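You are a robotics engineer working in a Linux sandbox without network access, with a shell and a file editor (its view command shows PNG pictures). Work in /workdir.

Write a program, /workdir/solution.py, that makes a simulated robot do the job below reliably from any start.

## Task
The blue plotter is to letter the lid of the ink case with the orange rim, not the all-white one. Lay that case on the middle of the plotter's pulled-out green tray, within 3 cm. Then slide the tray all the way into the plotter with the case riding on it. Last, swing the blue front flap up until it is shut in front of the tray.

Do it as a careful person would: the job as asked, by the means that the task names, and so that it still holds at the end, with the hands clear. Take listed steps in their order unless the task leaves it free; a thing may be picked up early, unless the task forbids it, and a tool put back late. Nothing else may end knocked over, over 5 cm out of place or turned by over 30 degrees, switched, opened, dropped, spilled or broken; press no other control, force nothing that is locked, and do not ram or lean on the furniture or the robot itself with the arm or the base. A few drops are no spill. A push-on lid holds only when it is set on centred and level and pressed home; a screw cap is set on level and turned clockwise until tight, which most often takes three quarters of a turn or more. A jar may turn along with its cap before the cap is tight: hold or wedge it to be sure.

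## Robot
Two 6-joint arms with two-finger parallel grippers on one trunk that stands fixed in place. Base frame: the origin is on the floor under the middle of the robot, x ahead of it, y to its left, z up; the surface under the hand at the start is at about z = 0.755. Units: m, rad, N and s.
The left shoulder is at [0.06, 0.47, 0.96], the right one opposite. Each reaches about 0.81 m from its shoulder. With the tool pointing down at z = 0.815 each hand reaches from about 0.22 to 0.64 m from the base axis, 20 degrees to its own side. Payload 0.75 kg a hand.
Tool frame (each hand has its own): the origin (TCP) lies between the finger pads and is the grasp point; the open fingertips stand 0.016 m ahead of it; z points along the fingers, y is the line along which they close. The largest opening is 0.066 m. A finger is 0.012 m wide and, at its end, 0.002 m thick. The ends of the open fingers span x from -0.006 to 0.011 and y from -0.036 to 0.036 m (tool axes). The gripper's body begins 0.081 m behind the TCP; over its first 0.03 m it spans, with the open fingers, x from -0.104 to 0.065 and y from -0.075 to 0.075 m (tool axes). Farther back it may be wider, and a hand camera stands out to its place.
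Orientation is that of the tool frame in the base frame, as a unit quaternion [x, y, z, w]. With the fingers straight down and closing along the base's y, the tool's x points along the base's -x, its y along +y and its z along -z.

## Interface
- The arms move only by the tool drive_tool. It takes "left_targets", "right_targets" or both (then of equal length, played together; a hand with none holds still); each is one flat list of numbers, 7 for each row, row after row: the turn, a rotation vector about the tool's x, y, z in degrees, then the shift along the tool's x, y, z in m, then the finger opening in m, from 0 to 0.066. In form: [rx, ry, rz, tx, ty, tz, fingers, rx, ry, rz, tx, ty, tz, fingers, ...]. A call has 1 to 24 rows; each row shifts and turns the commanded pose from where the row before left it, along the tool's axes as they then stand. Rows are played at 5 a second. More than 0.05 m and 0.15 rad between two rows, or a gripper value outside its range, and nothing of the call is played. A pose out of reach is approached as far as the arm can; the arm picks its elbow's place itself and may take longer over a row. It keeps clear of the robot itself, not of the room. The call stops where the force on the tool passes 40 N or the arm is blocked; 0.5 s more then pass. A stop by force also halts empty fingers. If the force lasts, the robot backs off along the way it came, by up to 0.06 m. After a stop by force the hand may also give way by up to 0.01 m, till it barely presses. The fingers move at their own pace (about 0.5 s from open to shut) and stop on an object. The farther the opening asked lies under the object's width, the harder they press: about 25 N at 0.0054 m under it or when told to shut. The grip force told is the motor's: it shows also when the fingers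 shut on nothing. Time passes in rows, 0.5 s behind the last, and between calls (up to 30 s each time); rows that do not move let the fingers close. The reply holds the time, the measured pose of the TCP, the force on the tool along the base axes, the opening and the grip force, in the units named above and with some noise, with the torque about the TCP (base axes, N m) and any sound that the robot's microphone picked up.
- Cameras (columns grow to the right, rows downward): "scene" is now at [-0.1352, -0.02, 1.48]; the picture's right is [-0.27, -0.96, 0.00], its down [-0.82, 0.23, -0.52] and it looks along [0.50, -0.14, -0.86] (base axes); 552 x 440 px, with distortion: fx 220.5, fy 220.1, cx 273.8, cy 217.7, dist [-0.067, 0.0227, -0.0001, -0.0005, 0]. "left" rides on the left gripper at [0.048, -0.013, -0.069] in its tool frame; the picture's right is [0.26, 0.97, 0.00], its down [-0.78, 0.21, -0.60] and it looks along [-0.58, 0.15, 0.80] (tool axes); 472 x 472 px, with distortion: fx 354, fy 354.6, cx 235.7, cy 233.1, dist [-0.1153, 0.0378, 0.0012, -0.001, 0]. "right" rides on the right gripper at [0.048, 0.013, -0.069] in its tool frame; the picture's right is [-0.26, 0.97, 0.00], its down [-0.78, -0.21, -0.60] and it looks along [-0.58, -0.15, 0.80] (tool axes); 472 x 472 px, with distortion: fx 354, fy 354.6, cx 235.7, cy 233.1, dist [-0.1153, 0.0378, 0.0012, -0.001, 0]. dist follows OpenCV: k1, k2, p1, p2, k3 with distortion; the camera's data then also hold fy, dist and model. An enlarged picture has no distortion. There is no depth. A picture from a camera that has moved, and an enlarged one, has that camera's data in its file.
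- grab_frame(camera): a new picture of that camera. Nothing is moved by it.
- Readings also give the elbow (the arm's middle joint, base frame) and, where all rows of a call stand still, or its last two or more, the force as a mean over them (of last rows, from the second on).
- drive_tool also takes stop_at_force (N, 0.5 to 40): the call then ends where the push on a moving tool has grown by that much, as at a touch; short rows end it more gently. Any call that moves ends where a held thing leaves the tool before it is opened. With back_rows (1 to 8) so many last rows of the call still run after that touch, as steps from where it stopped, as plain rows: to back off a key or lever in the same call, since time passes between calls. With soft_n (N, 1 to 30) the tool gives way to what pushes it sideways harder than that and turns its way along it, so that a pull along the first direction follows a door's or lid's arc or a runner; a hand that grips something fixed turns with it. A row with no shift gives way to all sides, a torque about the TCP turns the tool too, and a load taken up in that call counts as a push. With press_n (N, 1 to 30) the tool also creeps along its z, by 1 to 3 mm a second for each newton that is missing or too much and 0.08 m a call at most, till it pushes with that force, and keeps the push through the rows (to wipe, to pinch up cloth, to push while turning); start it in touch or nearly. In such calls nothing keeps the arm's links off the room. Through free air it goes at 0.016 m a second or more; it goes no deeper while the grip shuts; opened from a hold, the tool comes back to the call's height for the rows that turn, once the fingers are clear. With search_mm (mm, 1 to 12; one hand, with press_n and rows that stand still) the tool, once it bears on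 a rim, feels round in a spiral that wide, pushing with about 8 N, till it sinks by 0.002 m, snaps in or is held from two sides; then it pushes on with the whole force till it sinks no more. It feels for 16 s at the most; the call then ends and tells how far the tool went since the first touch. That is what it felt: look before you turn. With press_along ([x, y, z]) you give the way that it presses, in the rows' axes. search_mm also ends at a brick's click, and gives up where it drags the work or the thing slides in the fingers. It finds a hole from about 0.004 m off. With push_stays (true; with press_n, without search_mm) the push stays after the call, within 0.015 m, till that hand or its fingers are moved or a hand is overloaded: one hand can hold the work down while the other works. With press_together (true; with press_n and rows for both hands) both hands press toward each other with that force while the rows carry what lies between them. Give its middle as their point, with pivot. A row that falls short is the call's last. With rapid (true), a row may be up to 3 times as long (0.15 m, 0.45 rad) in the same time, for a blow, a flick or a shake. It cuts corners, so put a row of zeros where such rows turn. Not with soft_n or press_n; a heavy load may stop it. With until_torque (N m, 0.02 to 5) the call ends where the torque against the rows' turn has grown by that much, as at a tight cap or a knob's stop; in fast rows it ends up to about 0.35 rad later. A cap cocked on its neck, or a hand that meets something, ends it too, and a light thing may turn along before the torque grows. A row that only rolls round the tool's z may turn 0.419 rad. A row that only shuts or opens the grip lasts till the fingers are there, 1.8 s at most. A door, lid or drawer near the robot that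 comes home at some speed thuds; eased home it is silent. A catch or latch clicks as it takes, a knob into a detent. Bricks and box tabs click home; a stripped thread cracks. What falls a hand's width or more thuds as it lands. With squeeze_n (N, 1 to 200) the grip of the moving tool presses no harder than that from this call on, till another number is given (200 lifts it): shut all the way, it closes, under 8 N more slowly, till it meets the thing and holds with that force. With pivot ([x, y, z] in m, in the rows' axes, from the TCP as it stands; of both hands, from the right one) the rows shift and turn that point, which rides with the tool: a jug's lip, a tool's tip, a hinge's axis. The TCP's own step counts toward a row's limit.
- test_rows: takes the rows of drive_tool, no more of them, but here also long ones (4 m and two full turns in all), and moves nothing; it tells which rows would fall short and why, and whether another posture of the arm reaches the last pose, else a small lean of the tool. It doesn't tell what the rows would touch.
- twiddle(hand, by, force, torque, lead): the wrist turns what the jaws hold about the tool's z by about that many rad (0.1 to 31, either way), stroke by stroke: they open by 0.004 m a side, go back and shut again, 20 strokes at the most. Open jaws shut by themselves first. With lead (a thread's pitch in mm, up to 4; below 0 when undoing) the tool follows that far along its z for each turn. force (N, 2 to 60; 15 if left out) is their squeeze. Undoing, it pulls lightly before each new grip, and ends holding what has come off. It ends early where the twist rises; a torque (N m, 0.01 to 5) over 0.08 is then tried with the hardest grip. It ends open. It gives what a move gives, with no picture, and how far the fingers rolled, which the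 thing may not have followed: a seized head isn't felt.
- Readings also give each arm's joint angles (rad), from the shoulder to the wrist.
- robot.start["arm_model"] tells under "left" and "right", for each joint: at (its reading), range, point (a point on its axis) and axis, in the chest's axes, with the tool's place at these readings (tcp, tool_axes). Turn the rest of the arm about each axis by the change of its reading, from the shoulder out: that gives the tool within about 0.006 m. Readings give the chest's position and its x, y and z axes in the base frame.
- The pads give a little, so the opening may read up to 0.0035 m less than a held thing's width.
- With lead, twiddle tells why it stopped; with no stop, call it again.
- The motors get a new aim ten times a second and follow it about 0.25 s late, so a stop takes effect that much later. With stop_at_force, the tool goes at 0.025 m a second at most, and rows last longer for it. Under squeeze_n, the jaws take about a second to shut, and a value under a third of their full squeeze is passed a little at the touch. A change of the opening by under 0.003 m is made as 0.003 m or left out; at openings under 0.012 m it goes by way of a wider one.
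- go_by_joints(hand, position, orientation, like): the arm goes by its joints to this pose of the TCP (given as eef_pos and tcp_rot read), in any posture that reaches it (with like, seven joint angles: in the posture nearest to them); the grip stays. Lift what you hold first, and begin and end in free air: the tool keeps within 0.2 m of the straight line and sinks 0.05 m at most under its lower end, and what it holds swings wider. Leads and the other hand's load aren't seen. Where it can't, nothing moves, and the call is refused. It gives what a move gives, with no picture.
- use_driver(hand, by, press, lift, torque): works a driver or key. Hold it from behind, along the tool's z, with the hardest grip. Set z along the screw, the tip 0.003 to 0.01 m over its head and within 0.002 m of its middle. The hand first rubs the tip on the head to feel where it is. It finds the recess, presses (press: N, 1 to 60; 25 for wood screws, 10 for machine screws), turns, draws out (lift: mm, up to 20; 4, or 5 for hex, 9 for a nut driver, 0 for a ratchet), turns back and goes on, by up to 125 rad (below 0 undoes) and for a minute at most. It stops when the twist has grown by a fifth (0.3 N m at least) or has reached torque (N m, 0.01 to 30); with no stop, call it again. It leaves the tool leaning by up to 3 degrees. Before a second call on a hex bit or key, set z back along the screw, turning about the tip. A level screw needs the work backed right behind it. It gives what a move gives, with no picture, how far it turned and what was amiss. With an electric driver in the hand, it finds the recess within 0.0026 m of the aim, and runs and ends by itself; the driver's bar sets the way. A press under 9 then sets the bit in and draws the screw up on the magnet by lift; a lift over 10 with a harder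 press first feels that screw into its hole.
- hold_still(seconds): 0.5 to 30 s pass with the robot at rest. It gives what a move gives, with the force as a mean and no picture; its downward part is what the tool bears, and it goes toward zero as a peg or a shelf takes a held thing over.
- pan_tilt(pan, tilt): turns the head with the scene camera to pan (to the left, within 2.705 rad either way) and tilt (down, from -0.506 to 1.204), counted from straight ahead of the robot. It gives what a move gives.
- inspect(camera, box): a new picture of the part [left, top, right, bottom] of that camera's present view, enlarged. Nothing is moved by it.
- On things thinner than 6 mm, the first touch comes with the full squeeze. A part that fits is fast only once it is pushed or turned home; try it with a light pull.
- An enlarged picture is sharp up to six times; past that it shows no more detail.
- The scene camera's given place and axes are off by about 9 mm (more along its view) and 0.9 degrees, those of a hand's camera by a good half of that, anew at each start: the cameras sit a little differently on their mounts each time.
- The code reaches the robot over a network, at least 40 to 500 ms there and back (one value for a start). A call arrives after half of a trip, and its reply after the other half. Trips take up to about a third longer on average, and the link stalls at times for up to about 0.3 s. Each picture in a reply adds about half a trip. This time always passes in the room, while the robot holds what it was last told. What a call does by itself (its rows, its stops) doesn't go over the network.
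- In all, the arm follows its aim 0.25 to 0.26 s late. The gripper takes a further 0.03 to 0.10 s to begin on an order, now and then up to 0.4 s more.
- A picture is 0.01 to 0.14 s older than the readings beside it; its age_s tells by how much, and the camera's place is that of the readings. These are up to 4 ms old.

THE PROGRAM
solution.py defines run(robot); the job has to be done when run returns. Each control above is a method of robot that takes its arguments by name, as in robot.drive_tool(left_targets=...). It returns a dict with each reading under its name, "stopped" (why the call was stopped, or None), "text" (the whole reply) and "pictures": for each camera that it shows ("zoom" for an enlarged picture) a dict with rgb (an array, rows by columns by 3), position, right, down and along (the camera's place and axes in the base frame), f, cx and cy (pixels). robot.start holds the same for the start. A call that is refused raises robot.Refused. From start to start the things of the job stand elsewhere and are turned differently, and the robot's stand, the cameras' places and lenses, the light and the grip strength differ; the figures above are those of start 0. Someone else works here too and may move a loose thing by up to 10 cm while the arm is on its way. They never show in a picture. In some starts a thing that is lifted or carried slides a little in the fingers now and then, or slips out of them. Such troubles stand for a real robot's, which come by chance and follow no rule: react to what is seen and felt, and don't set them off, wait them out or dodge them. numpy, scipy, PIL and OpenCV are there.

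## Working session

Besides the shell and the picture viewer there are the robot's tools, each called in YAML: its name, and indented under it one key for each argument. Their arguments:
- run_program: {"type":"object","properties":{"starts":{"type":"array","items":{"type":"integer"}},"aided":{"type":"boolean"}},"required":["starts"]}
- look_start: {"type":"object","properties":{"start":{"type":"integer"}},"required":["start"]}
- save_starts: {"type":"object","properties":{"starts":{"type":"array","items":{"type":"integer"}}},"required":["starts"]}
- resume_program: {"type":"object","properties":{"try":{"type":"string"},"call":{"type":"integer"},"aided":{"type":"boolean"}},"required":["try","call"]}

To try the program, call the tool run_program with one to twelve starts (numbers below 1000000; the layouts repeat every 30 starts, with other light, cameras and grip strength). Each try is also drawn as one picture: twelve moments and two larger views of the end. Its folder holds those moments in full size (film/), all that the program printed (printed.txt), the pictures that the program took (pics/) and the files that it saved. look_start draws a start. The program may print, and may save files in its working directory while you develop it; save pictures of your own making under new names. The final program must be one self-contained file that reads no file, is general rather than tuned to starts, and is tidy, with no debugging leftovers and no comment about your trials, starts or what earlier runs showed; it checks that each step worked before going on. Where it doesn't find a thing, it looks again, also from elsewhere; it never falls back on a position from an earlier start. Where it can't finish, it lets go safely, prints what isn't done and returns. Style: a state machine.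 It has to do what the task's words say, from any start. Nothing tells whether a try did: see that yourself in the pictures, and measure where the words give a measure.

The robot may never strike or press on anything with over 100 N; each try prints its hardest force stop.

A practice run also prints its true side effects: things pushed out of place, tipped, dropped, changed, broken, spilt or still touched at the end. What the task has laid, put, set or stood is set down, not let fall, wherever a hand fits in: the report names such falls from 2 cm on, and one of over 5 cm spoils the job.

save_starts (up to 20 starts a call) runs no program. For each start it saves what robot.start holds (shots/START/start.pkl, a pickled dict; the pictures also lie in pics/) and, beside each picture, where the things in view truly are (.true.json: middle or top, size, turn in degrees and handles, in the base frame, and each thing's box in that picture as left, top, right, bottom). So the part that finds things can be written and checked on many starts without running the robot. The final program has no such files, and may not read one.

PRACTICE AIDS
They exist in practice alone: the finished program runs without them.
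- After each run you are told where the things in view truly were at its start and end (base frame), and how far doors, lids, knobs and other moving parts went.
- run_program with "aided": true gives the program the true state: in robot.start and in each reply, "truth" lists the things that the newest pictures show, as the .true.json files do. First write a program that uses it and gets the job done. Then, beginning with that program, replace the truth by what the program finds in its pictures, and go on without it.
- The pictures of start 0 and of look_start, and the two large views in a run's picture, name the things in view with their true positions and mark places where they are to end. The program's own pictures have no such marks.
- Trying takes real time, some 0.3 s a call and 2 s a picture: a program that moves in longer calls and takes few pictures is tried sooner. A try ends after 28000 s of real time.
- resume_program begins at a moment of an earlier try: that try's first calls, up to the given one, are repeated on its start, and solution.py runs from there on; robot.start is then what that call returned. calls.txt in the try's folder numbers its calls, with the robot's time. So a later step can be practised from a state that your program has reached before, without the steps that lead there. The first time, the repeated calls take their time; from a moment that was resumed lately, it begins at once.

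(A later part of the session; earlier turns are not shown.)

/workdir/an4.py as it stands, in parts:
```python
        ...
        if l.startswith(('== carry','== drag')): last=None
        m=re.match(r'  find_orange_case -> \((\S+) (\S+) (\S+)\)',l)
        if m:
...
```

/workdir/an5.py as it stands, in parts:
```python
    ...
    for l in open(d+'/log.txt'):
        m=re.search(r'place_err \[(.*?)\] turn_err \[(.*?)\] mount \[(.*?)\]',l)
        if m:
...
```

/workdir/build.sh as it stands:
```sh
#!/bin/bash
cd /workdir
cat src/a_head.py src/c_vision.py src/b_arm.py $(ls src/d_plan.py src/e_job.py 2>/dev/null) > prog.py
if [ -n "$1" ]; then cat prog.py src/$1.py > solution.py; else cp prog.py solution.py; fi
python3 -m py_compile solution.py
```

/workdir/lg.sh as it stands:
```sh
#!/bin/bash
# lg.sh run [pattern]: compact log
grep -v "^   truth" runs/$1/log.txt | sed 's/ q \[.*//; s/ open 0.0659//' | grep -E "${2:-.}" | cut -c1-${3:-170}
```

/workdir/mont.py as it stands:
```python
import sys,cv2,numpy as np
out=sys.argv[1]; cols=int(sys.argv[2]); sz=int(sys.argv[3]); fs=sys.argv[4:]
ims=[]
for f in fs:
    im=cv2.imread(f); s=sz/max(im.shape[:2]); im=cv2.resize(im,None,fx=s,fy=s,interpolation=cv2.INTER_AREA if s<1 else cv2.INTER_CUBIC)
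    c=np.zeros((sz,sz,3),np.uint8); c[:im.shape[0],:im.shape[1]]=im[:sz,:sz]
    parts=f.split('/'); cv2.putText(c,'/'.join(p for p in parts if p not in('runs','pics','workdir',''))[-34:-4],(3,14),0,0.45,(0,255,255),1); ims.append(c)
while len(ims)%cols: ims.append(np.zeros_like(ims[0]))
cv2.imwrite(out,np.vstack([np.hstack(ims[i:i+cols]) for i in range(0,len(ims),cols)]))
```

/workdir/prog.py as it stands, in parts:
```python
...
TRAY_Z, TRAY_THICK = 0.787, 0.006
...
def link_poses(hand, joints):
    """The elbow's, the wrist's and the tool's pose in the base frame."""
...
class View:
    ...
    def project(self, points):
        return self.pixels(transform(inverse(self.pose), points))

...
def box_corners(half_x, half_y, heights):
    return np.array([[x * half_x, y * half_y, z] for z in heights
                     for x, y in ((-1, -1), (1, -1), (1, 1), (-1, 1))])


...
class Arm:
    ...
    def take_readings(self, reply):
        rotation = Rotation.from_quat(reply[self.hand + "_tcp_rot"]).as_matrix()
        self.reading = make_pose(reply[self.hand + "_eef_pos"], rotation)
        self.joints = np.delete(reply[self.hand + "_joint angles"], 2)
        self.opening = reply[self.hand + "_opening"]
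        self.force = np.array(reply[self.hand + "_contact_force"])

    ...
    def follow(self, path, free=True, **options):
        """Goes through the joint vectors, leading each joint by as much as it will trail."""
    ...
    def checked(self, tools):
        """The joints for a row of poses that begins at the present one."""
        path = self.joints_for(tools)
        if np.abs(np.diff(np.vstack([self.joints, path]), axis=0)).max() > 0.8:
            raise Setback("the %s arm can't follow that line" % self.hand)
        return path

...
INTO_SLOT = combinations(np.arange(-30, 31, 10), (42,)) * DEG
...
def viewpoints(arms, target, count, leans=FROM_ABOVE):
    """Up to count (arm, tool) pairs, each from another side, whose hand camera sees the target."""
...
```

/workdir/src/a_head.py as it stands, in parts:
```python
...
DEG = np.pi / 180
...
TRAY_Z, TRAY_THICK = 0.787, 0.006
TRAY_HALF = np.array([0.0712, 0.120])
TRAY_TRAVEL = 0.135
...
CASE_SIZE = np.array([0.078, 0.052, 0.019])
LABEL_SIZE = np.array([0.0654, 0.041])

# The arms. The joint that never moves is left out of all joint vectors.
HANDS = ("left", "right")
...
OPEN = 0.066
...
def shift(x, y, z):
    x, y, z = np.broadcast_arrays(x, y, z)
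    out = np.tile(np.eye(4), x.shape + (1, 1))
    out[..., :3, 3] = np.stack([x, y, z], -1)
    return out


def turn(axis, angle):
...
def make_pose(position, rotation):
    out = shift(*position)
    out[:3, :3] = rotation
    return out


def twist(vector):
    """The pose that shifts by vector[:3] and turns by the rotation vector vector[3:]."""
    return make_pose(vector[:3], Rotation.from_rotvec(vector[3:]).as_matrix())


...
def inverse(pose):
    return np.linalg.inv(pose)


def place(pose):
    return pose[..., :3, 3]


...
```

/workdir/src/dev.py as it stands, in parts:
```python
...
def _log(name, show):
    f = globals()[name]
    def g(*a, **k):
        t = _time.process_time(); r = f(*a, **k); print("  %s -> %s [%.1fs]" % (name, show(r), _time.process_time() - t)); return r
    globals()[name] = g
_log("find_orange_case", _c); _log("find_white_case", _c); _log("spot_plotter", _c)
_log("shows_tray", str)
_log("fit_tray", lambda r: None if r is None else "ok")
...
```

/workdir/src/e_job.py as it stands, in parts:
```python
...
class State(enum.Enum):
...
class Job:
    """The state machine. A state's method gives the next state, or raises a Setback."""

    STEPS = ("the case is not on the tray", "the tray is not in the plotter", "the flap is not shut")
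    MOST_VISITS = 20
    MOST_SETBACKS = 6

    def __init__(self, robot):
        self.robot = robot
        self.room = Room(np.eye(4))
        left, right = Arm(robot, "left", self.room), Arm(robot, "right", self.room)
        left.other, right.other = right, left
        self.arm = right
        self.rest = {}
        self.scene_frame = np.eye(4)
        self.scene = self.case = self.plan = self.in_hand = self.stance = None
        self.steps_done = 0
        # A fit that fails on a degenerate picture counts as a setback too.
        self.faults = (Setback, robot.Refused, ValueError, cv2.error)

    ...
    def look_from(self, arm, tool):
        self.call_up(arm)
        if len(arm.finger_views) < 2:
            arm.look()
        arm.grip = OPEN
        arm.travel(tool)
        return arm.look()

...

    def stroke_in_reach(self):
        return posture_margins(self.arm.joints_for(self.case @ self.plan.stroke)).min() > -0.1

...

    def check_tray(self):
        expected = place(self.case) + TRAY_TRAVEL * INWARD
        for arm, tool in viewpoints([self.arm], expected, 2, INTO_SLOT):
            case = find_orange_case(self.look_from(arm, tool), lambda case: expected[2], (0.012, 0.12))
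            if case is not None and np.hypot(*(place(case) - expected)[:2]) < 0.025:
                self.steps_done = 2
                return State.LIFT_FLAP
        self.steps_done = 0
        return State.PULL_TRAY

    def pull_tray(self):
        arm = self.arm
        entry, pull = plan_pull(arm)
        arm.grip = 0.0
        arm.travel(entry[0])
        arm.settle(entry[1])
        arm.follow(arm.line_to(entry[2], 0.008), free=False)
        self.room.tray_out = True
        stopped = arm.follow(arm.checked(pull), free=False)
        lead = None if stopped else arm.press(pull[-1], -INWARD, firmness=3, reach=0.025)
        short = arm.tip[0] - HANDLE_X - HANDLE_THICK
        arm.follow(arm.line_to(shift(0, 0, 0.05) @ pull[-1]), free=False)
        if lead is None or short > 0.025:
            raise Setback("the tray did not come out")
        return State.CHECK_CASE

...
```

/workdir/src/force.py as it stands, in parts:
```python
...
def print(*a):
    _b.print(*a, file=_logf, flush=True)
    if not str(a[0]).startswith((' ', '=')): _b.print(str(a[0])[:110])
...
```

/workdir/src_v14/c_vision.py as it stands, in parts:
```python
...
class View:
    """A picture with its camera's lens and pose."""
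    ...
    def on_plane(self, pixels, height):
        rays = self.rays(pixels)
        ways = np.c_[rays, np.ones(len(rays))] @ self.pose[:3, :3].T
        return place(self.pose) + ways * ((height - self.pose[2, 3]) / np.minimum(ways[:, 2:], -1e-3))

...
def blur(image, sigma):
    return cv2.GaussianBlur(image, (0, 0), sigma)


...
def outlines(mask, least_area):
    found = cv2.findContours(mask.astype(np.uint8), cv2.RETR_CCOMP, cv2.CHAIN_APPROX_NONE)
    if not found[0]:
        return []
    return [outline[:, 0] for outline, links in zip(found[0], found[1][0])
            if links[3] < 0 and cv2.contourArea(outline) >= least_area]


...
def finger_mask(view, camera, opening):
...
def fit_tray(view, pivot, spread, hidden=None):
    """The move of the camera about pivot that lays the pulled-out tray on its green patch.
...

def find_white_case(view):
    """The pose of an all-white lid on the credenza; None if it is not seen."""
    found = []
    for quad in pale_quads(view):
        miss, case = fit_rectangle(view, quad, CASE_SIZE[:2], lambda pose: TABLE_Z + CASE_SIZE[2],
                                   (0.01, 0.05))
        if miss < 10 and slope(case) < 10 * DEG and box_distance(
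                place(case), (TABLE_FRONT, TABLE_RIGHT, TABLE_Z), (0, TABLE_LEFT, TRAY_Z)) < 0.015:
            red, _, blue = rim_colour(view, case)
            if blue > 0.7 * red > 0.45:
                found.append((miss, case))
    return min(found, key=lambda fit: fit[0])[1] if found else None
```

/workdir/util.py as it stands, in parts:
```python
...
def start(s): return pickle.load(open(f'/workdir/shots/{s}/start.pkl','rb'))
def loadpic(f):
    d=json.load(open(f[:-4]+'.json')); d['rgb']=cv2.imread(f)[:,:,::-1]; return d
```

```bash
cd /workdir && ./lg.sh 019_start113 "follow|find_or|plan_next|==|correct" 130 | sed -n '5,26p' | sed 's/ F \[.*//'; for s in 80 91 92 103 106; do echo "--- $s"; sed -n '/== check_tray/,$p' runs/019_start$s/log.txt | awk '/== check_tray/{p=1} /== check_case|== lift_flap/{p=0} p' | grep -E "find_or|gave|pressed|n16|STOP" | sed 's/ q \[.*//; s/ open.*//' | cut -c1-130; done
```

```text
  find_orange_case -> (-0.1086 0.1637 0.7733) h-89.3 s0.4 [0.2s]
== approach  (call 7, t 6.9)
  plan_next_move -> Transfer right cost 0.74 tilt 33 roll 0 goal (0.0000 0.0000 0.8060) h-150.0 s0.0 [0.1s]
== survey  (call 7, t 6.9)
  #9 t12.1 r follow n15 free tool (-0.1042 -0.0002 0.9759) err [-2.2  0.2 -2.5]
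  #10 correct by [ 5.7 -5.9  3.4] mm [-3.2  0.3 -0.4] deg -> place_err [ 5.7 -5.9  3.4] turn_err [-3.2  0.3 -0.4] mount [ 1.6 -0.2
  #11 t16.1 r follow n10 free tool (-0.1086 0.0869 0.8338) err [-1.   0.2  0.1]
  find_orange_case -> (-0.1024 0.1607 0.7677) h91.4 s3.0 [0.1s]
  #12 correct by [0.  0.  2.4] mm [ 0.9 -2.8 -0.6] deg -> place_err [ 5.7 -5.9  5.8] turn_err [-2.3 -2.5 -0.9] mount [ 1.6 -0.2 -6
== grasp  (call 12, t 16.1)
  #13 t18.0 r follow n5 free tool (-0.0990 0.1359 0.7995) err [ 1.7 -1.7 -1.3]
  find_orange_case -> (-0.1157 0.2572 0.7742) h91.9 s0.4 [0.1s]
== back_off  (call 14, t 18.0)
  #15 t19.8 r follow n5 cont tool (-0.0952 0.0951 0.8417) err [  3.4  -4.3 -16.8]
== find_case  (call 15, t 19.8)
  #16 t24.4 r follow n20 free tool (-0.0075 -0.3343 1.1051) err [ 0.6 -0.4 -0.7]
  find_orange_case -> (-0.1209 0.2578 0.7734) h-88.6 s0.4 [0.2s]
== approach  (call 17, t 24.4)
  plan_next_move -> None [1.0s]
== back_off  (call 17, t 24.4)
== find_case  (call 17, t 24.4)
  find_orange_case -> (-0.1209 0.2579 0.7734) h-88.6 s0.2 [0.2s]
--- 80
  find_orange_case -> (0.1378 0.0057 0.8069) h-164.5 s1.7 [0.0s]
  check_tray gave State.LIFT_FLAP case was (-0.0026 0.0101 0.8036) h15.4 s0.2
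  #92 t150.2 r follow n16 cont tool (-0.0529 0.0035 0.8128) err [1.  1.1 4. ] F [-17.8 -20.4   2.9]
  pressed 0.006611006501284704 tip [-0.0515  0.0047  0.7966] F [24.7 19.1 -4.5] clicked False
  find_orange_case -> (0.1384 0.0073 0.8067) h-164.6 s1.6 [0.0s]
  check_tray gave State.LIFT_FLAP case was (-0.0034 0.0109 0.8036) h15.3 s0.4
--- 91
  find_orange_case -> None [0.1s]
  find_orange_case -> (0.1394 0.0038 0.8009) h150.6 s0.5 [0.1s]
  check_tray gave State.LIFT_FLAP case was (-0.0015 0.0023 0.8041) h-30.1 s0.7
  #64 t93.8 l follow n16 cont tool (-0.0528 -0.0000 0.8112) err [0.4 0.8 2.4] F [-15.7  24.5   1.3]
  pressed 0.012752452174351964 tip [-0.0589 -0.0002  0.7977] F [ 22.4 -23.8  -6.5] clicked False
  find_orange_case -> (0.1342 0.0047 0.8015) h-29.8 s0.1 [0.1s]
  check_tray gave State.LIFT_FLAP case was (-0.0018 0.0022 0.8044) h-30.0 s0.9
--- 92
  find_orange_case -> None [0.1s]
  find_orange_case -> None [0.0s]
  check_tray gave State.PULL_TRAY case was (-0.0029 0.0048 0.8046) h1.7 s1.1
  #66 t106.8 l follow n16 cont tool (-0.0495 0.0010 0.8131) err [3.8 1.8 4.3] F [ 1.  -1.8 -8.6]
  pressed 0.011648469732250345 tip [-0.0449  0.0001  0.8012] F [17.3 26.1 -9.8] clicked False
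  find_orange_case -> (0.1305 -0.0094 0.7908) h-0.1 s4.1 [0.0s]
  check_tray gave State.LIFT_FLAP case was (-0.0036 0.0048 0.8049) h1.7 s1.1
--- 103
  find_orange_case -> None [0.1s]
  find_orange_case -> None [0.1s]
  check_tray gave State.PULL_TRAY case was (-0.0055 0.0016 0.8040) h0.3 s1.1
  #77 t125.2 l follow n16 cont tool (-0.0497 0.0011 0.8114) err [3.6 0.3 2.5] F [-1.3  0.7 -8.5]
  pressed 0.009442408757953796 tip [-0.0532  0.0036  0.8   ] F [24.4 11.4 -9.2] clicked False
  find_orange_case -> (0.1336 -0.0005 0.8004) h179.7 s1.1 [0.1s]
  check_tray gave State.LIFT_FLAP case was (-0.0057 0.0015 0.8042) h0.1 s1.2
--- 106
  find_orange_case -> (0.1320 -0.0182 0.8002) h-15.2 s2.3 [0.0s]
  find_orange_case -> (0.1237 -0.0160 0.7976) h165.3 s3.7 [0.1s]
  check_tray gave State.PULL_TRAY case was (-0.0041 0.0081 0.8031) h-12.1 s1.2
  #69 t86.0 r follow n16 cont tool (-0.0500 0.0012 0.8112) err [3.2 1.7 2.4] F [ -2.2   0.2 -10.5]
  pressed 0.008077974043405357 tip [-0.0547 -0.0033  0.7987] F [  8.6 -26.4 -12.6] clicked False
  find_orange_case -> (0.1308 -0.0188 0.7992) h-15.6 s2.0 [0.0s]
  find_orange_case -> (0.1213 -0.0160 0.7970) h165.3 s3.6 [0.1s]
  check_tray gave State.PULL_TRAY case was (-0.0060 0.0080 0.8033) h-12.1 s1.1
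  #111 t137.6 r follow n16 cont tool (-0.0518 0.0000 0.8094) err [1.4 0.5 0.5] F [ -2.8   1.6 -10. ]
  pressed 0.006162621750138247 tip [-0.0536 -0.0034  0.7971] F [ 10.5 -26.9 -11.3] clicked False
  find_orange_case -> (0.1285 -0.0182 0.7995) h-15.7 s2.6 [0.0s]
  find_orange_case -> (0.1189 -0.0149 0.7977) h165.4 s3.7 [0.1s]
  check_tray gave State.LIFT_FLAP case was (-0.0079 0.0080 0.8035) h-12.2 s1.2
```

```bash
cd /workdir && cat > slotpics.py <<'EOF'
import sys,glob,json,numpy as np
def slot_pics(run):
    out=[]
    for f in sorted(glob.glob(run+'/pics/*_left.json')+glob.glob(run+'/pics/*_right.json')):
        if 'true' in f: continue
        d=json.load(open(f))
        if -0.34<d['along'][2]<-0.08 and 0.865<d['position'][2]<0.93: out.append(f[:-5]+'.png')
    return out
if __name__=='__main__': print(*[p for r in sys.argv[1:] for p in slot_pics(r)])
EOF
F=$(python3 slotpics.py runs/019_start{80,91,92,103,106}); echo $F | tr ' ' '\n' | cut -d/ -f2,4 | tr '\n' ' '; python3 mont.py v/a.png 4 330 $(echo $F | tr ' ' '\n' | sed -n '1p;3p;4p;6p;7p;9p;10p;12p')
```

```text
019_start80/108_right.png 019_start80/147_right.png 019_start91/071_left.png 019_start91/073_left.png 019_start91/120_left.png 019_start92/068_left.png 019_start92/072_left.png 019_start92/118_left.png 019_start103/088_left.png 019_start103/091_left.png 019_start103/130_left.png 019_start106/071_right.png 019_start106/074_right.png 019_start106/124_right.png 019_start106/126_right.png 019_start106/166_right.png 019_start106/169_right.png 
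```

View /workdir/v/a.png

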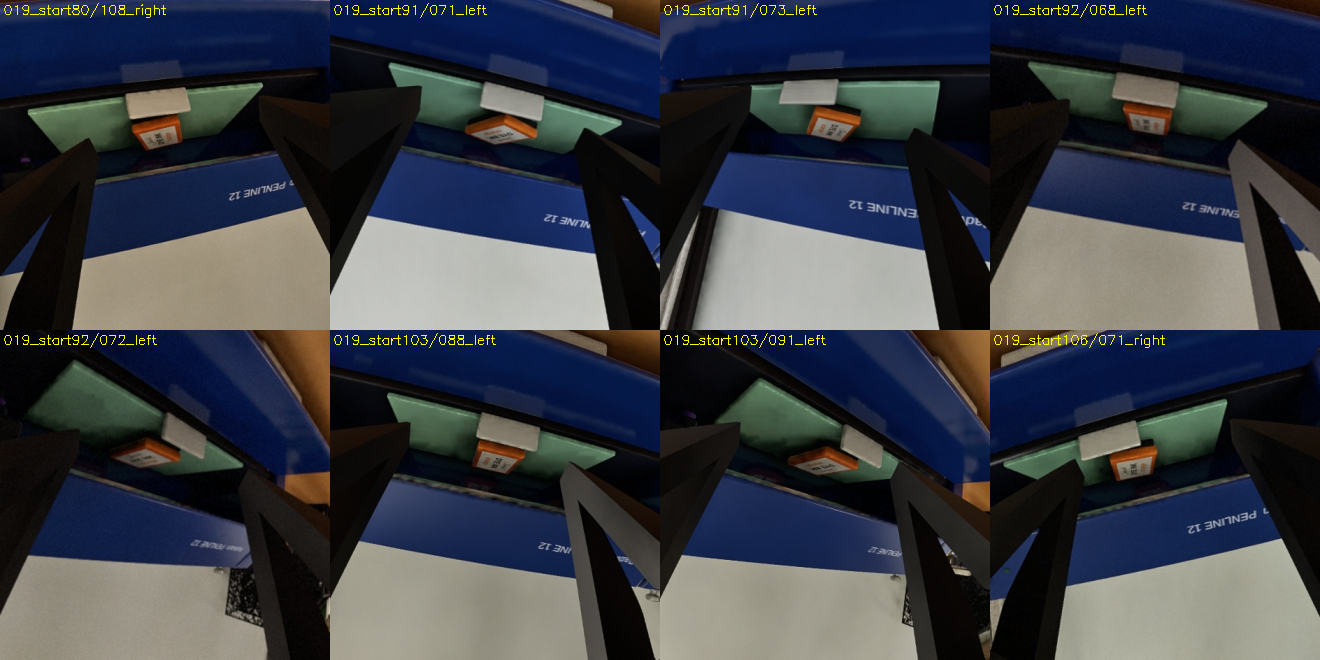

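```bash
cd /workdir && python3 - <<'EOF'
def sub(path, old, new):
    s = open(path).read()
    assert s.count(old) == 1, (path, old, s.count(old))
    open(path, 'w').write(s.replace(old, new))
sub('src/c_vision.py', '''def find_white_case(view):''', '''def orange_middle(view):
    """Where on the tray the orange lid lies, by its colour alone; None if it is not seen there."""
    red, green, blue = np.moveaxis(blur(view.rgb, 0.8), -1, 0)
    orange = cv2.morphologyEx(((red > 1.4 * green + 6) & (red > 2 * blue + 6)).astype(np.uint8),
                              cv2.MORPH_OPEN, np.ones((2, 2), np.uint8))
    pixels = np.argwhere(orange)[:, ::-1]
    if len(pixels) == 0:
        return None
    points = view.on_plane(pixels, TRAY_Z + CASE_SIZE[2] - LID_THICK / 2)[:, :2]
    points = points[(np.abs(points) < TRAY_HALF + 0.015).all(1)]
    if len(points) < 100:
        return None
    patch = cv2.moments(cv2.convexHull(points.astype(np.float32) * 1000))
    return np.array([patch["m10"], patch["m01"]]) / patch["m00"] / 1000


def find_white_case(view):''')
sub('src/a_head.py', 'LABEL_SIZE = np.array([0.0654, 0.041])\n', 'LABEL_SIZE = np.array([0.0654, 0.041])\nLID_THICK = 0.01\n')
EOF
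./build.sh dev; cat > t16.py <<'EOF'
from util import *
from slotpics import slot_pics
import re,sys
for run in sys.argv[1:]:
    L=open(run+'/log.txt').read(); s=int(run.split('start')[1])
    x,y,h=map(float,re.findall(r'  plotter \((\S+) (\S+) \S+\) h(\S+)',L)[-1]); P=shift(x,y,0)@turn('z',h*DEG)
    pre=L[:L.index('== check_tray')]
    pe,te,me=[np.array(v.split(),float) for v in re.findall(r'place_err \[(.*?)\] turn_err \[(.*?)\] mount \[(.*?)\]',pre)[-1]]
    was=re.findall(r'find_orange_case -> \((\S+) (\S+)',pre)[-1]
    for f in slot_pics(run):
        hand=f.split('_')[-1][:-4]; st=start(0)
        mount=inverse(make_pose(st[hand+'_eef_pos'],Rotation.from_quat(st[hand+'_tcp_rot']).as_matrix()))@View(st['pictures'][hand]).pose
        v=View(loadpic(f)); cam=shift(*me/1000)@mount
        tool=shift(-TRAY_TRAVEL,0,0)@shift(*pe/1000)@inverse(P)@v.pose@inverse(mount)@twist(np.r_[0,0,0,te*DEG]); v.pose=tool@cam
        m0=orange_middle(v)
        c=fit_tray(v,place(tool),np.r_[0.008,0.008,0.006,[4*DEG]*3],finger_mask(v,cam,OPEN))
        if c is not None: v.pose=c@v.pose
        m=orange_middle(v); w=np.array(was,float)
        print(f.split('/')[1][4:],f.split('/')[-1][:5],'raw',None if m0 is None else np.round((m0-w)*1000),'fit',c is not None,None if m is None else np.round((m-w)*1000))
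EOF
python3 t16.py runs/019_start{80,91,92,103,106}
```

```text
start80 108_r raw [-7. 30.] fit True [-2. 33.]
start80 147_r raw [-7. 28.] fit True [-1. 32.]
start91 071_l raw [-19.   2.] fit True [-6. -0.]
start91 073_l raw [-5.  8.] fit True [ 4. -0.]
start91 120_l raw [-19.   1.] fit True [-7. -0.]
start92 068_l raw [-39. -11.] fit True [21. -1.]
start92 072_l raw [-19.  13.] fit True [7. 4.]
start92 118_l raw [-38. -11.] fit True [21. -1.]
start103 088_l raw [-11.  -3.] fit True [14. -3.]
start103 091_l raw [-11. -10.] fit True [8. 1.]
start103 130_l raw [-9. -1.] fit True [18. 35.]
start106 071_r raw [-11. -23.] fit True [18. -3.]
start106 074_r raw [-30.  -3.] fit True [4. 2.]
start106 124_r raw [-13. -23.] fit True [14. -1.]
start106 126_r raw [-33.  -3.] fit True [1. 1.]
start106 166_r raw [-13. -23.] fit True [14. -2.]
start106 169_r raw [-34.  -4.] fit True [2. 1.]
```

```bash
cd /workdir && cat >> t16.py <<'EOF'
        if any(k in f for k in ('80/pics/108','92/pics/068','103/pics/130','106/pics/071')):
            im=cv2.imread(f); S=3; c0=v.project(np.array([[0,0,0.8]]))[0].astype(int); x0,y0=max(c0[0]-200,0),max(c0[1]-110,0)
            red, green, blue = np.moveaxis(blur(v.rgb, 0.8), -1, 0); o=((red > 1.4 * green + 6) & (red > 2 * blue + 6))
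            im=np.clip(im*1.5,0,255).astype(np.uint8); im[o]=(im[o]*0.5+[127,0,127]).astype(np.uint8)
            im=cv2.resize(im[y0:y0+200,x0:x0+400],None,fx=1.65,fy=1.65,interpolation=cv2.INTER_CUBIC)
            for z in (TRAY_Z,TRAY_Z-TRAY_THICK):
                cs=box_corners(*TRAY_HALF,[z]); px=(v.project(np.linspace(cs,np.roll(cs,-1,0),10).transpose(1,0,2).reshape(-1,3))-[x0,y0])*1.65
                cv2.polylines(im,[px.astype(np.int32)],True,(0,255,255),1)
            cv2.imwrite('v/s%d.png'%s,im)
EOF
python3 t16.py runs/019_start{80,92,103,106} >/dev/null; python3 -c "
import cv2,numpy as np
I=[cv2.resize(cv2.imread('/workdir/v/s%d.png'%s),(660,330)) for s in (80,92,103,106)]
cv2.imwrite('/workdir/v/a.png',np.vstack([np.hstack(I[:2]),np.hstack(I[2:])]))"
```

```text
(no output)
```

View /workdir/v/a.png

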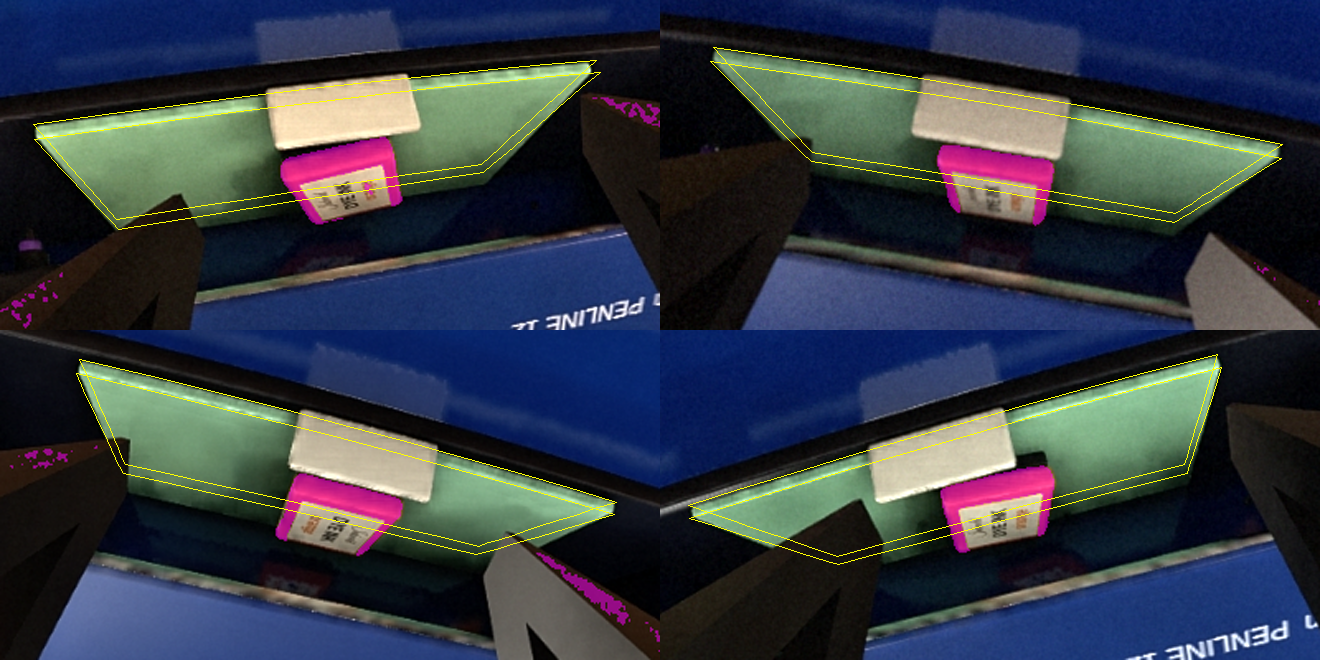

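```bash
cd /workdir && python3 - <<'EOF'
s=open('src/c_vision.py').read()
a=s.index('def orange_middle'); b=s.index('def find_white_case')
s=s[:a]+'''def orange_middle(view, hidden):
    """Where on the tray the orange lid lies, by its colour alone; None if it is not seen there."""
    red, green, blue = np.moveaxis(blur(view.rgb, 0.8), -1, 0)
    orange = ((red > 1.4 * green + 12) & (red > 2 * blue + 12) & ~hidden).astype(np.uint8)
    patches = [cv2.convexHull(outline)[:, 0]
               for outline in outlines(cv2.morphologyEx(orange, cv2.MORPH_CLOSE, np.ones((9, 9))), 200)]
    for patch in sorted(patches, key=cv2.contourArea, reverse=True):
        flat = view.on_plane(patch, TRAY_Z + CASE_SIZE[2] - LID_THICK / 2)[:, :2]
        middle = (flat.min(0) + flat.max(0)) / 2
        if (np.abs(middle) < TRAY_HALF).all():
            return middle
    return None


'''+s[b:]
open('src/c_vision.py','w').write(s)
t=open('t16.py').read()
t=t[:t.index("        m0=orange_middle")]+'''        out=[]; p0=v.pose; rgb=v.rgb; hid=finger_mask(v,cam,OPEN); w=np.array(was,float)
        for gain,sp in ((1,0.008),(2,0.008),(3,0.008),(2,0.003),(3,0.003)):
            v.pose=p0; v.rgb=rgb*gain
            c=fit_tray(v,place(v.pose),np.r_[sp,sp,sp,[4*DEG]*3],hid)
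            if c is not None: v.pose=c@v.pose
            m=orange_middle(v,hid)
            out.append('nofit  ' if c is None else 'None   ' if m is None else '%3d %3d'%tuple(np.round((m-w)*1000)))
        print(f.split('/')[1][9:].ljust(4),f.split('/')[-1][:5],' | '.join(out))
'''
open('t16.py','w').write(t)
EOF
./build.sh dev; python3 t16.py runs/019_start{80,91,92,103,106}
```

```text
80   108_r  14   2 |   2   0 |   2   0 |   2   0 |   2   0
80   147_r  16   2 |   2   0 |   2   0 |   2   0 |   2   0
91   071_l  -5   1 |  -7   1 |  -8   1 |  -7   1 |  -8   1
91   073_l   0  -3 |   0  -1 |   0  -1 |   0  -1 |   0  -2
91   120_l  -8   0 |  -7   1 |  -7   1 |  -7   1 |  -7   1
92   068_l  16  -2 |   3  -1 |   2  -1 |   3  -1 |   2  -1
92   072_l  18   5 |   6   0 |   3  -1 |   3  -1 | nofit  
92   118_l  17  -1 |   3  -1 |   2  -1 |   3  -1 |   1  -1
103  088_l  12   2 |   6   1 |   2   0 |   4   1 |   2   0
103  091_l  19   2 |   4   1 |   2  -1 |   3   0 |   1  -1
103  130_l  25   5 |   4   0 |   3   0 |   4   1 |   3   0
106  071_r  11  -4 |   2  -2 |   2  -2 |   2  -2 |   2  -2
106  074_r  10   3 |   2   5 |   2   6 |   2   7 |   1   7
106  124_r  10  -3 |   3  -1 |   2  -1 |   3  -1 |   2  -1
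106  126_r   7   3 |   0   6 |  -1   6 |   0   7 |  -1   7
106  166_r  10  -3 |   2  -2 |   1  -2 |   2  -2 |   1  -2
106  169_r   8   5 |  -1   6 |  -2   6 |  -2   7 |  -2   7
```

```bash
cd /workdir && python3 - <<'EOF'
def sub(path, old, new):
    s = open(path).read()
    assert s.count(old) == 1, (path, old, s.count(old))
    open(path, 'w').write(s.replace(old, new))
s=open('src/e_job.py').read()
a=s.index('    def check_tray(self):'); b=s.index('    def pull_tray')
s=s[:a]+'''    def check_tray(self):
        """Sees that the case still lies where it was put; failing that, looks once more from above."""
        middle = self.sight_in_slot()
        if self.pulled_again if middle is None else np.linalg.norm(middle - place(self.case)[:2]) < 0.018:
            self.steps_done = 2
            return State.LIFT_FLAP
        self.steps_done = 0
        return State.PULL_TRAY

'''+s[b:]
s=s.replace('''    def stroke_in_reach(self):''','''    def sight_in_slot(self):
        """Where the case lies on the pushed-in tray; None if that is not to be seen."""
        for arm, tool in viewpoints([self.arm], (TRAY_TRAVEL, 0, TRAY_Z + CASE_SIZE[2]), 2, INTO_SLOT):
            view = self.look_from(arm, tool)
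            view.pose, view.rgb = shift(-TRAY_TRAVEL, 0, 0) @ view.pose, view.rgb * SLOT_GAIN
            fingers = finger_mask(view, arm.camera, arm.opening)
            correction = fit_tray(view, place(view.pose), np.r_[[0.006] * 3, [4 * DEG] * 3], fingers)
            if correction is not None:
                view.pose = correction @ view.pose
                middle = orange_middle(view, fingers)
                if middle is not None:
                    return middle
        return None

    def stroke_in_reach(self):''')
s=s.replace('''        self.room.tray_out = True
        stopped = arm.follow(arm.checked(pull)''','''        self.room.tray_out = self.pulled_again = True
        stopped = arm.follow(arm.checked(pull)''')
s=s.replace('''        self.steps_done = 0
        # A fit''','''        self.steps_done, self.pulled_again = 0, False
        # A fit''')
s=s.replace('view.rgb * SLOT_GAIN','view.rgb * self.SLOT_GAIN').replace('''    MOST_SETBACKS = 6
''','''    MOST_SETBACKS = 6
    SLOT_GAIN = 2.5  # Pictures of the plotter's dim inside are brightened by this much.
''')
open('src/e_job.py','w').write(s)
sub('src/dev.py','_log("shows_tray", str)','_log("shows_tray", str); _log("orange_middle", str)')
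EOF
./build.sh dev; cat > an7.py <<'EOF'
from util import *
import glob
def load(hand,q):
    def U(q):
        e,w,t=link_poses(hand,q); return np.stack([e[...,2,3],w[...,2,3],(t@shift(0,0,-0.1))[...,2,3]],-1)
    return (U(q+1e-4*np.eye(6))-U(q))/1e-4
rows=[[] for _ in range(6)]
for n,d in enumerate(sorted(glob.glob('runs/01[79]_*')+glob.glob('runs/02*'))):
    for l in open(d+'/trail.txt'):
        r=json.loads(l)
        if not r['free'] or r['stop']: continue
        path=np.vstack([r['q0'],r['path']]); q=np.array(r['q']); c=np.array(r['c']); T=load(r['hand'],q)
        for j in range(6):
            dd=np.diff(path[:,j]); w=np.sign(dd[-1]); run=0
            for x in dd[::-1]:
                if x*w<-0.001: break
                run+=x*w
            if run>0.04 and abs(dd[-1])>0.002: rows[j].append([2*n+(r['hand']=='left'),w,c[j]-q[j],*T[j],abs(dd[-1])])
for j in range(6):
    R=np.array(rows[j]); w=R[:,1]; y=R[:,2]; tau=R[:,3:6]@[0.3,0.3,0.4] if j==1 else R[:,3:6]@[0,0.4,0.6] if j==2 else R[:,5]
    def fit(*X):
        X=np.stack(X,1); b=np.linalg.lstsq(X,y,rcond=None)[0]; res=y-X@b
        g=R[:,0]*2+(w>0); r2=res-np.array([res[g==k].mean() for k in g])
        return '%s sd %.4f within %.4f'%(np.round(b,4),res.std(),r2.std())
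    o=np.ones(len(y))
    print(j,len(y),'tau %.2f..%.2f'%(tau.min(),tau.max()),'|',fit(o,w),'|',fit(o,w,tau,w*np.abs(tau)),'|',fit(w,tau,w*np.abs(tau),w*R[:,6]))
EOF
python3 an7.py
```

```text
0 282 tau 0.00..0.00 | [0.001 0.002] sd 0.0067 within 0.0048 | [0.001 0.002 0.    0.   ] sd 0.0067 within 0.0048 | [ 0.002  0.     0.    -0.016] sd 0.0067 within 0.0048
1 324 tau -0.51..-0.08 | [-0.011  0.014] sd 0.0114 within 0.0095 | [0.001 0.003 0.047 0.044] sd 0.0067 within 0.0044 | [ 0.005  0.043  0.044 -0.033] sd 0.0066 within 0.0045
2 292 tau -0.32..-0.09 | [0.002 0.009] sd 0.0067 within 0.0055 | [ 0.003  0.014  0.003 -0.021] sd 0.0066 within 0.0054 | [ 0.014 -0.006 -0.024  0.03 ] sd 0.0066 within 0.0054
3 257 tau -0.07..0.04 | [-0.     0.006] sd 0.0094 within 0.0062 | [-0.     0.006 -0.009  0.   ] sd 0.0094 within 0.0063 | [ 0.003 -0.015 -0.043  0.099] sd 0.0090 within 0.0061
4 302 tau -0.05..0.08 | [-0.001  0.006] sd 0.0058 within 0.0049 | [-0.002  0.007 -0.003 -0.05 ] sd 0.0057 within 0.0048 | [ 0.006 -0.023 -0.041  0.027] sd 0.0057 within 0.0048
5 303 tau 0.00..0.00 | [0.002 0.005] sd 0.0088 within 0.0065 | [0.002 0.005 0.    0.   ] sd 0.0088 within 0.0065 | [0.001 0.    0.    0.062] sd 0.0086 within 0.0063
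```

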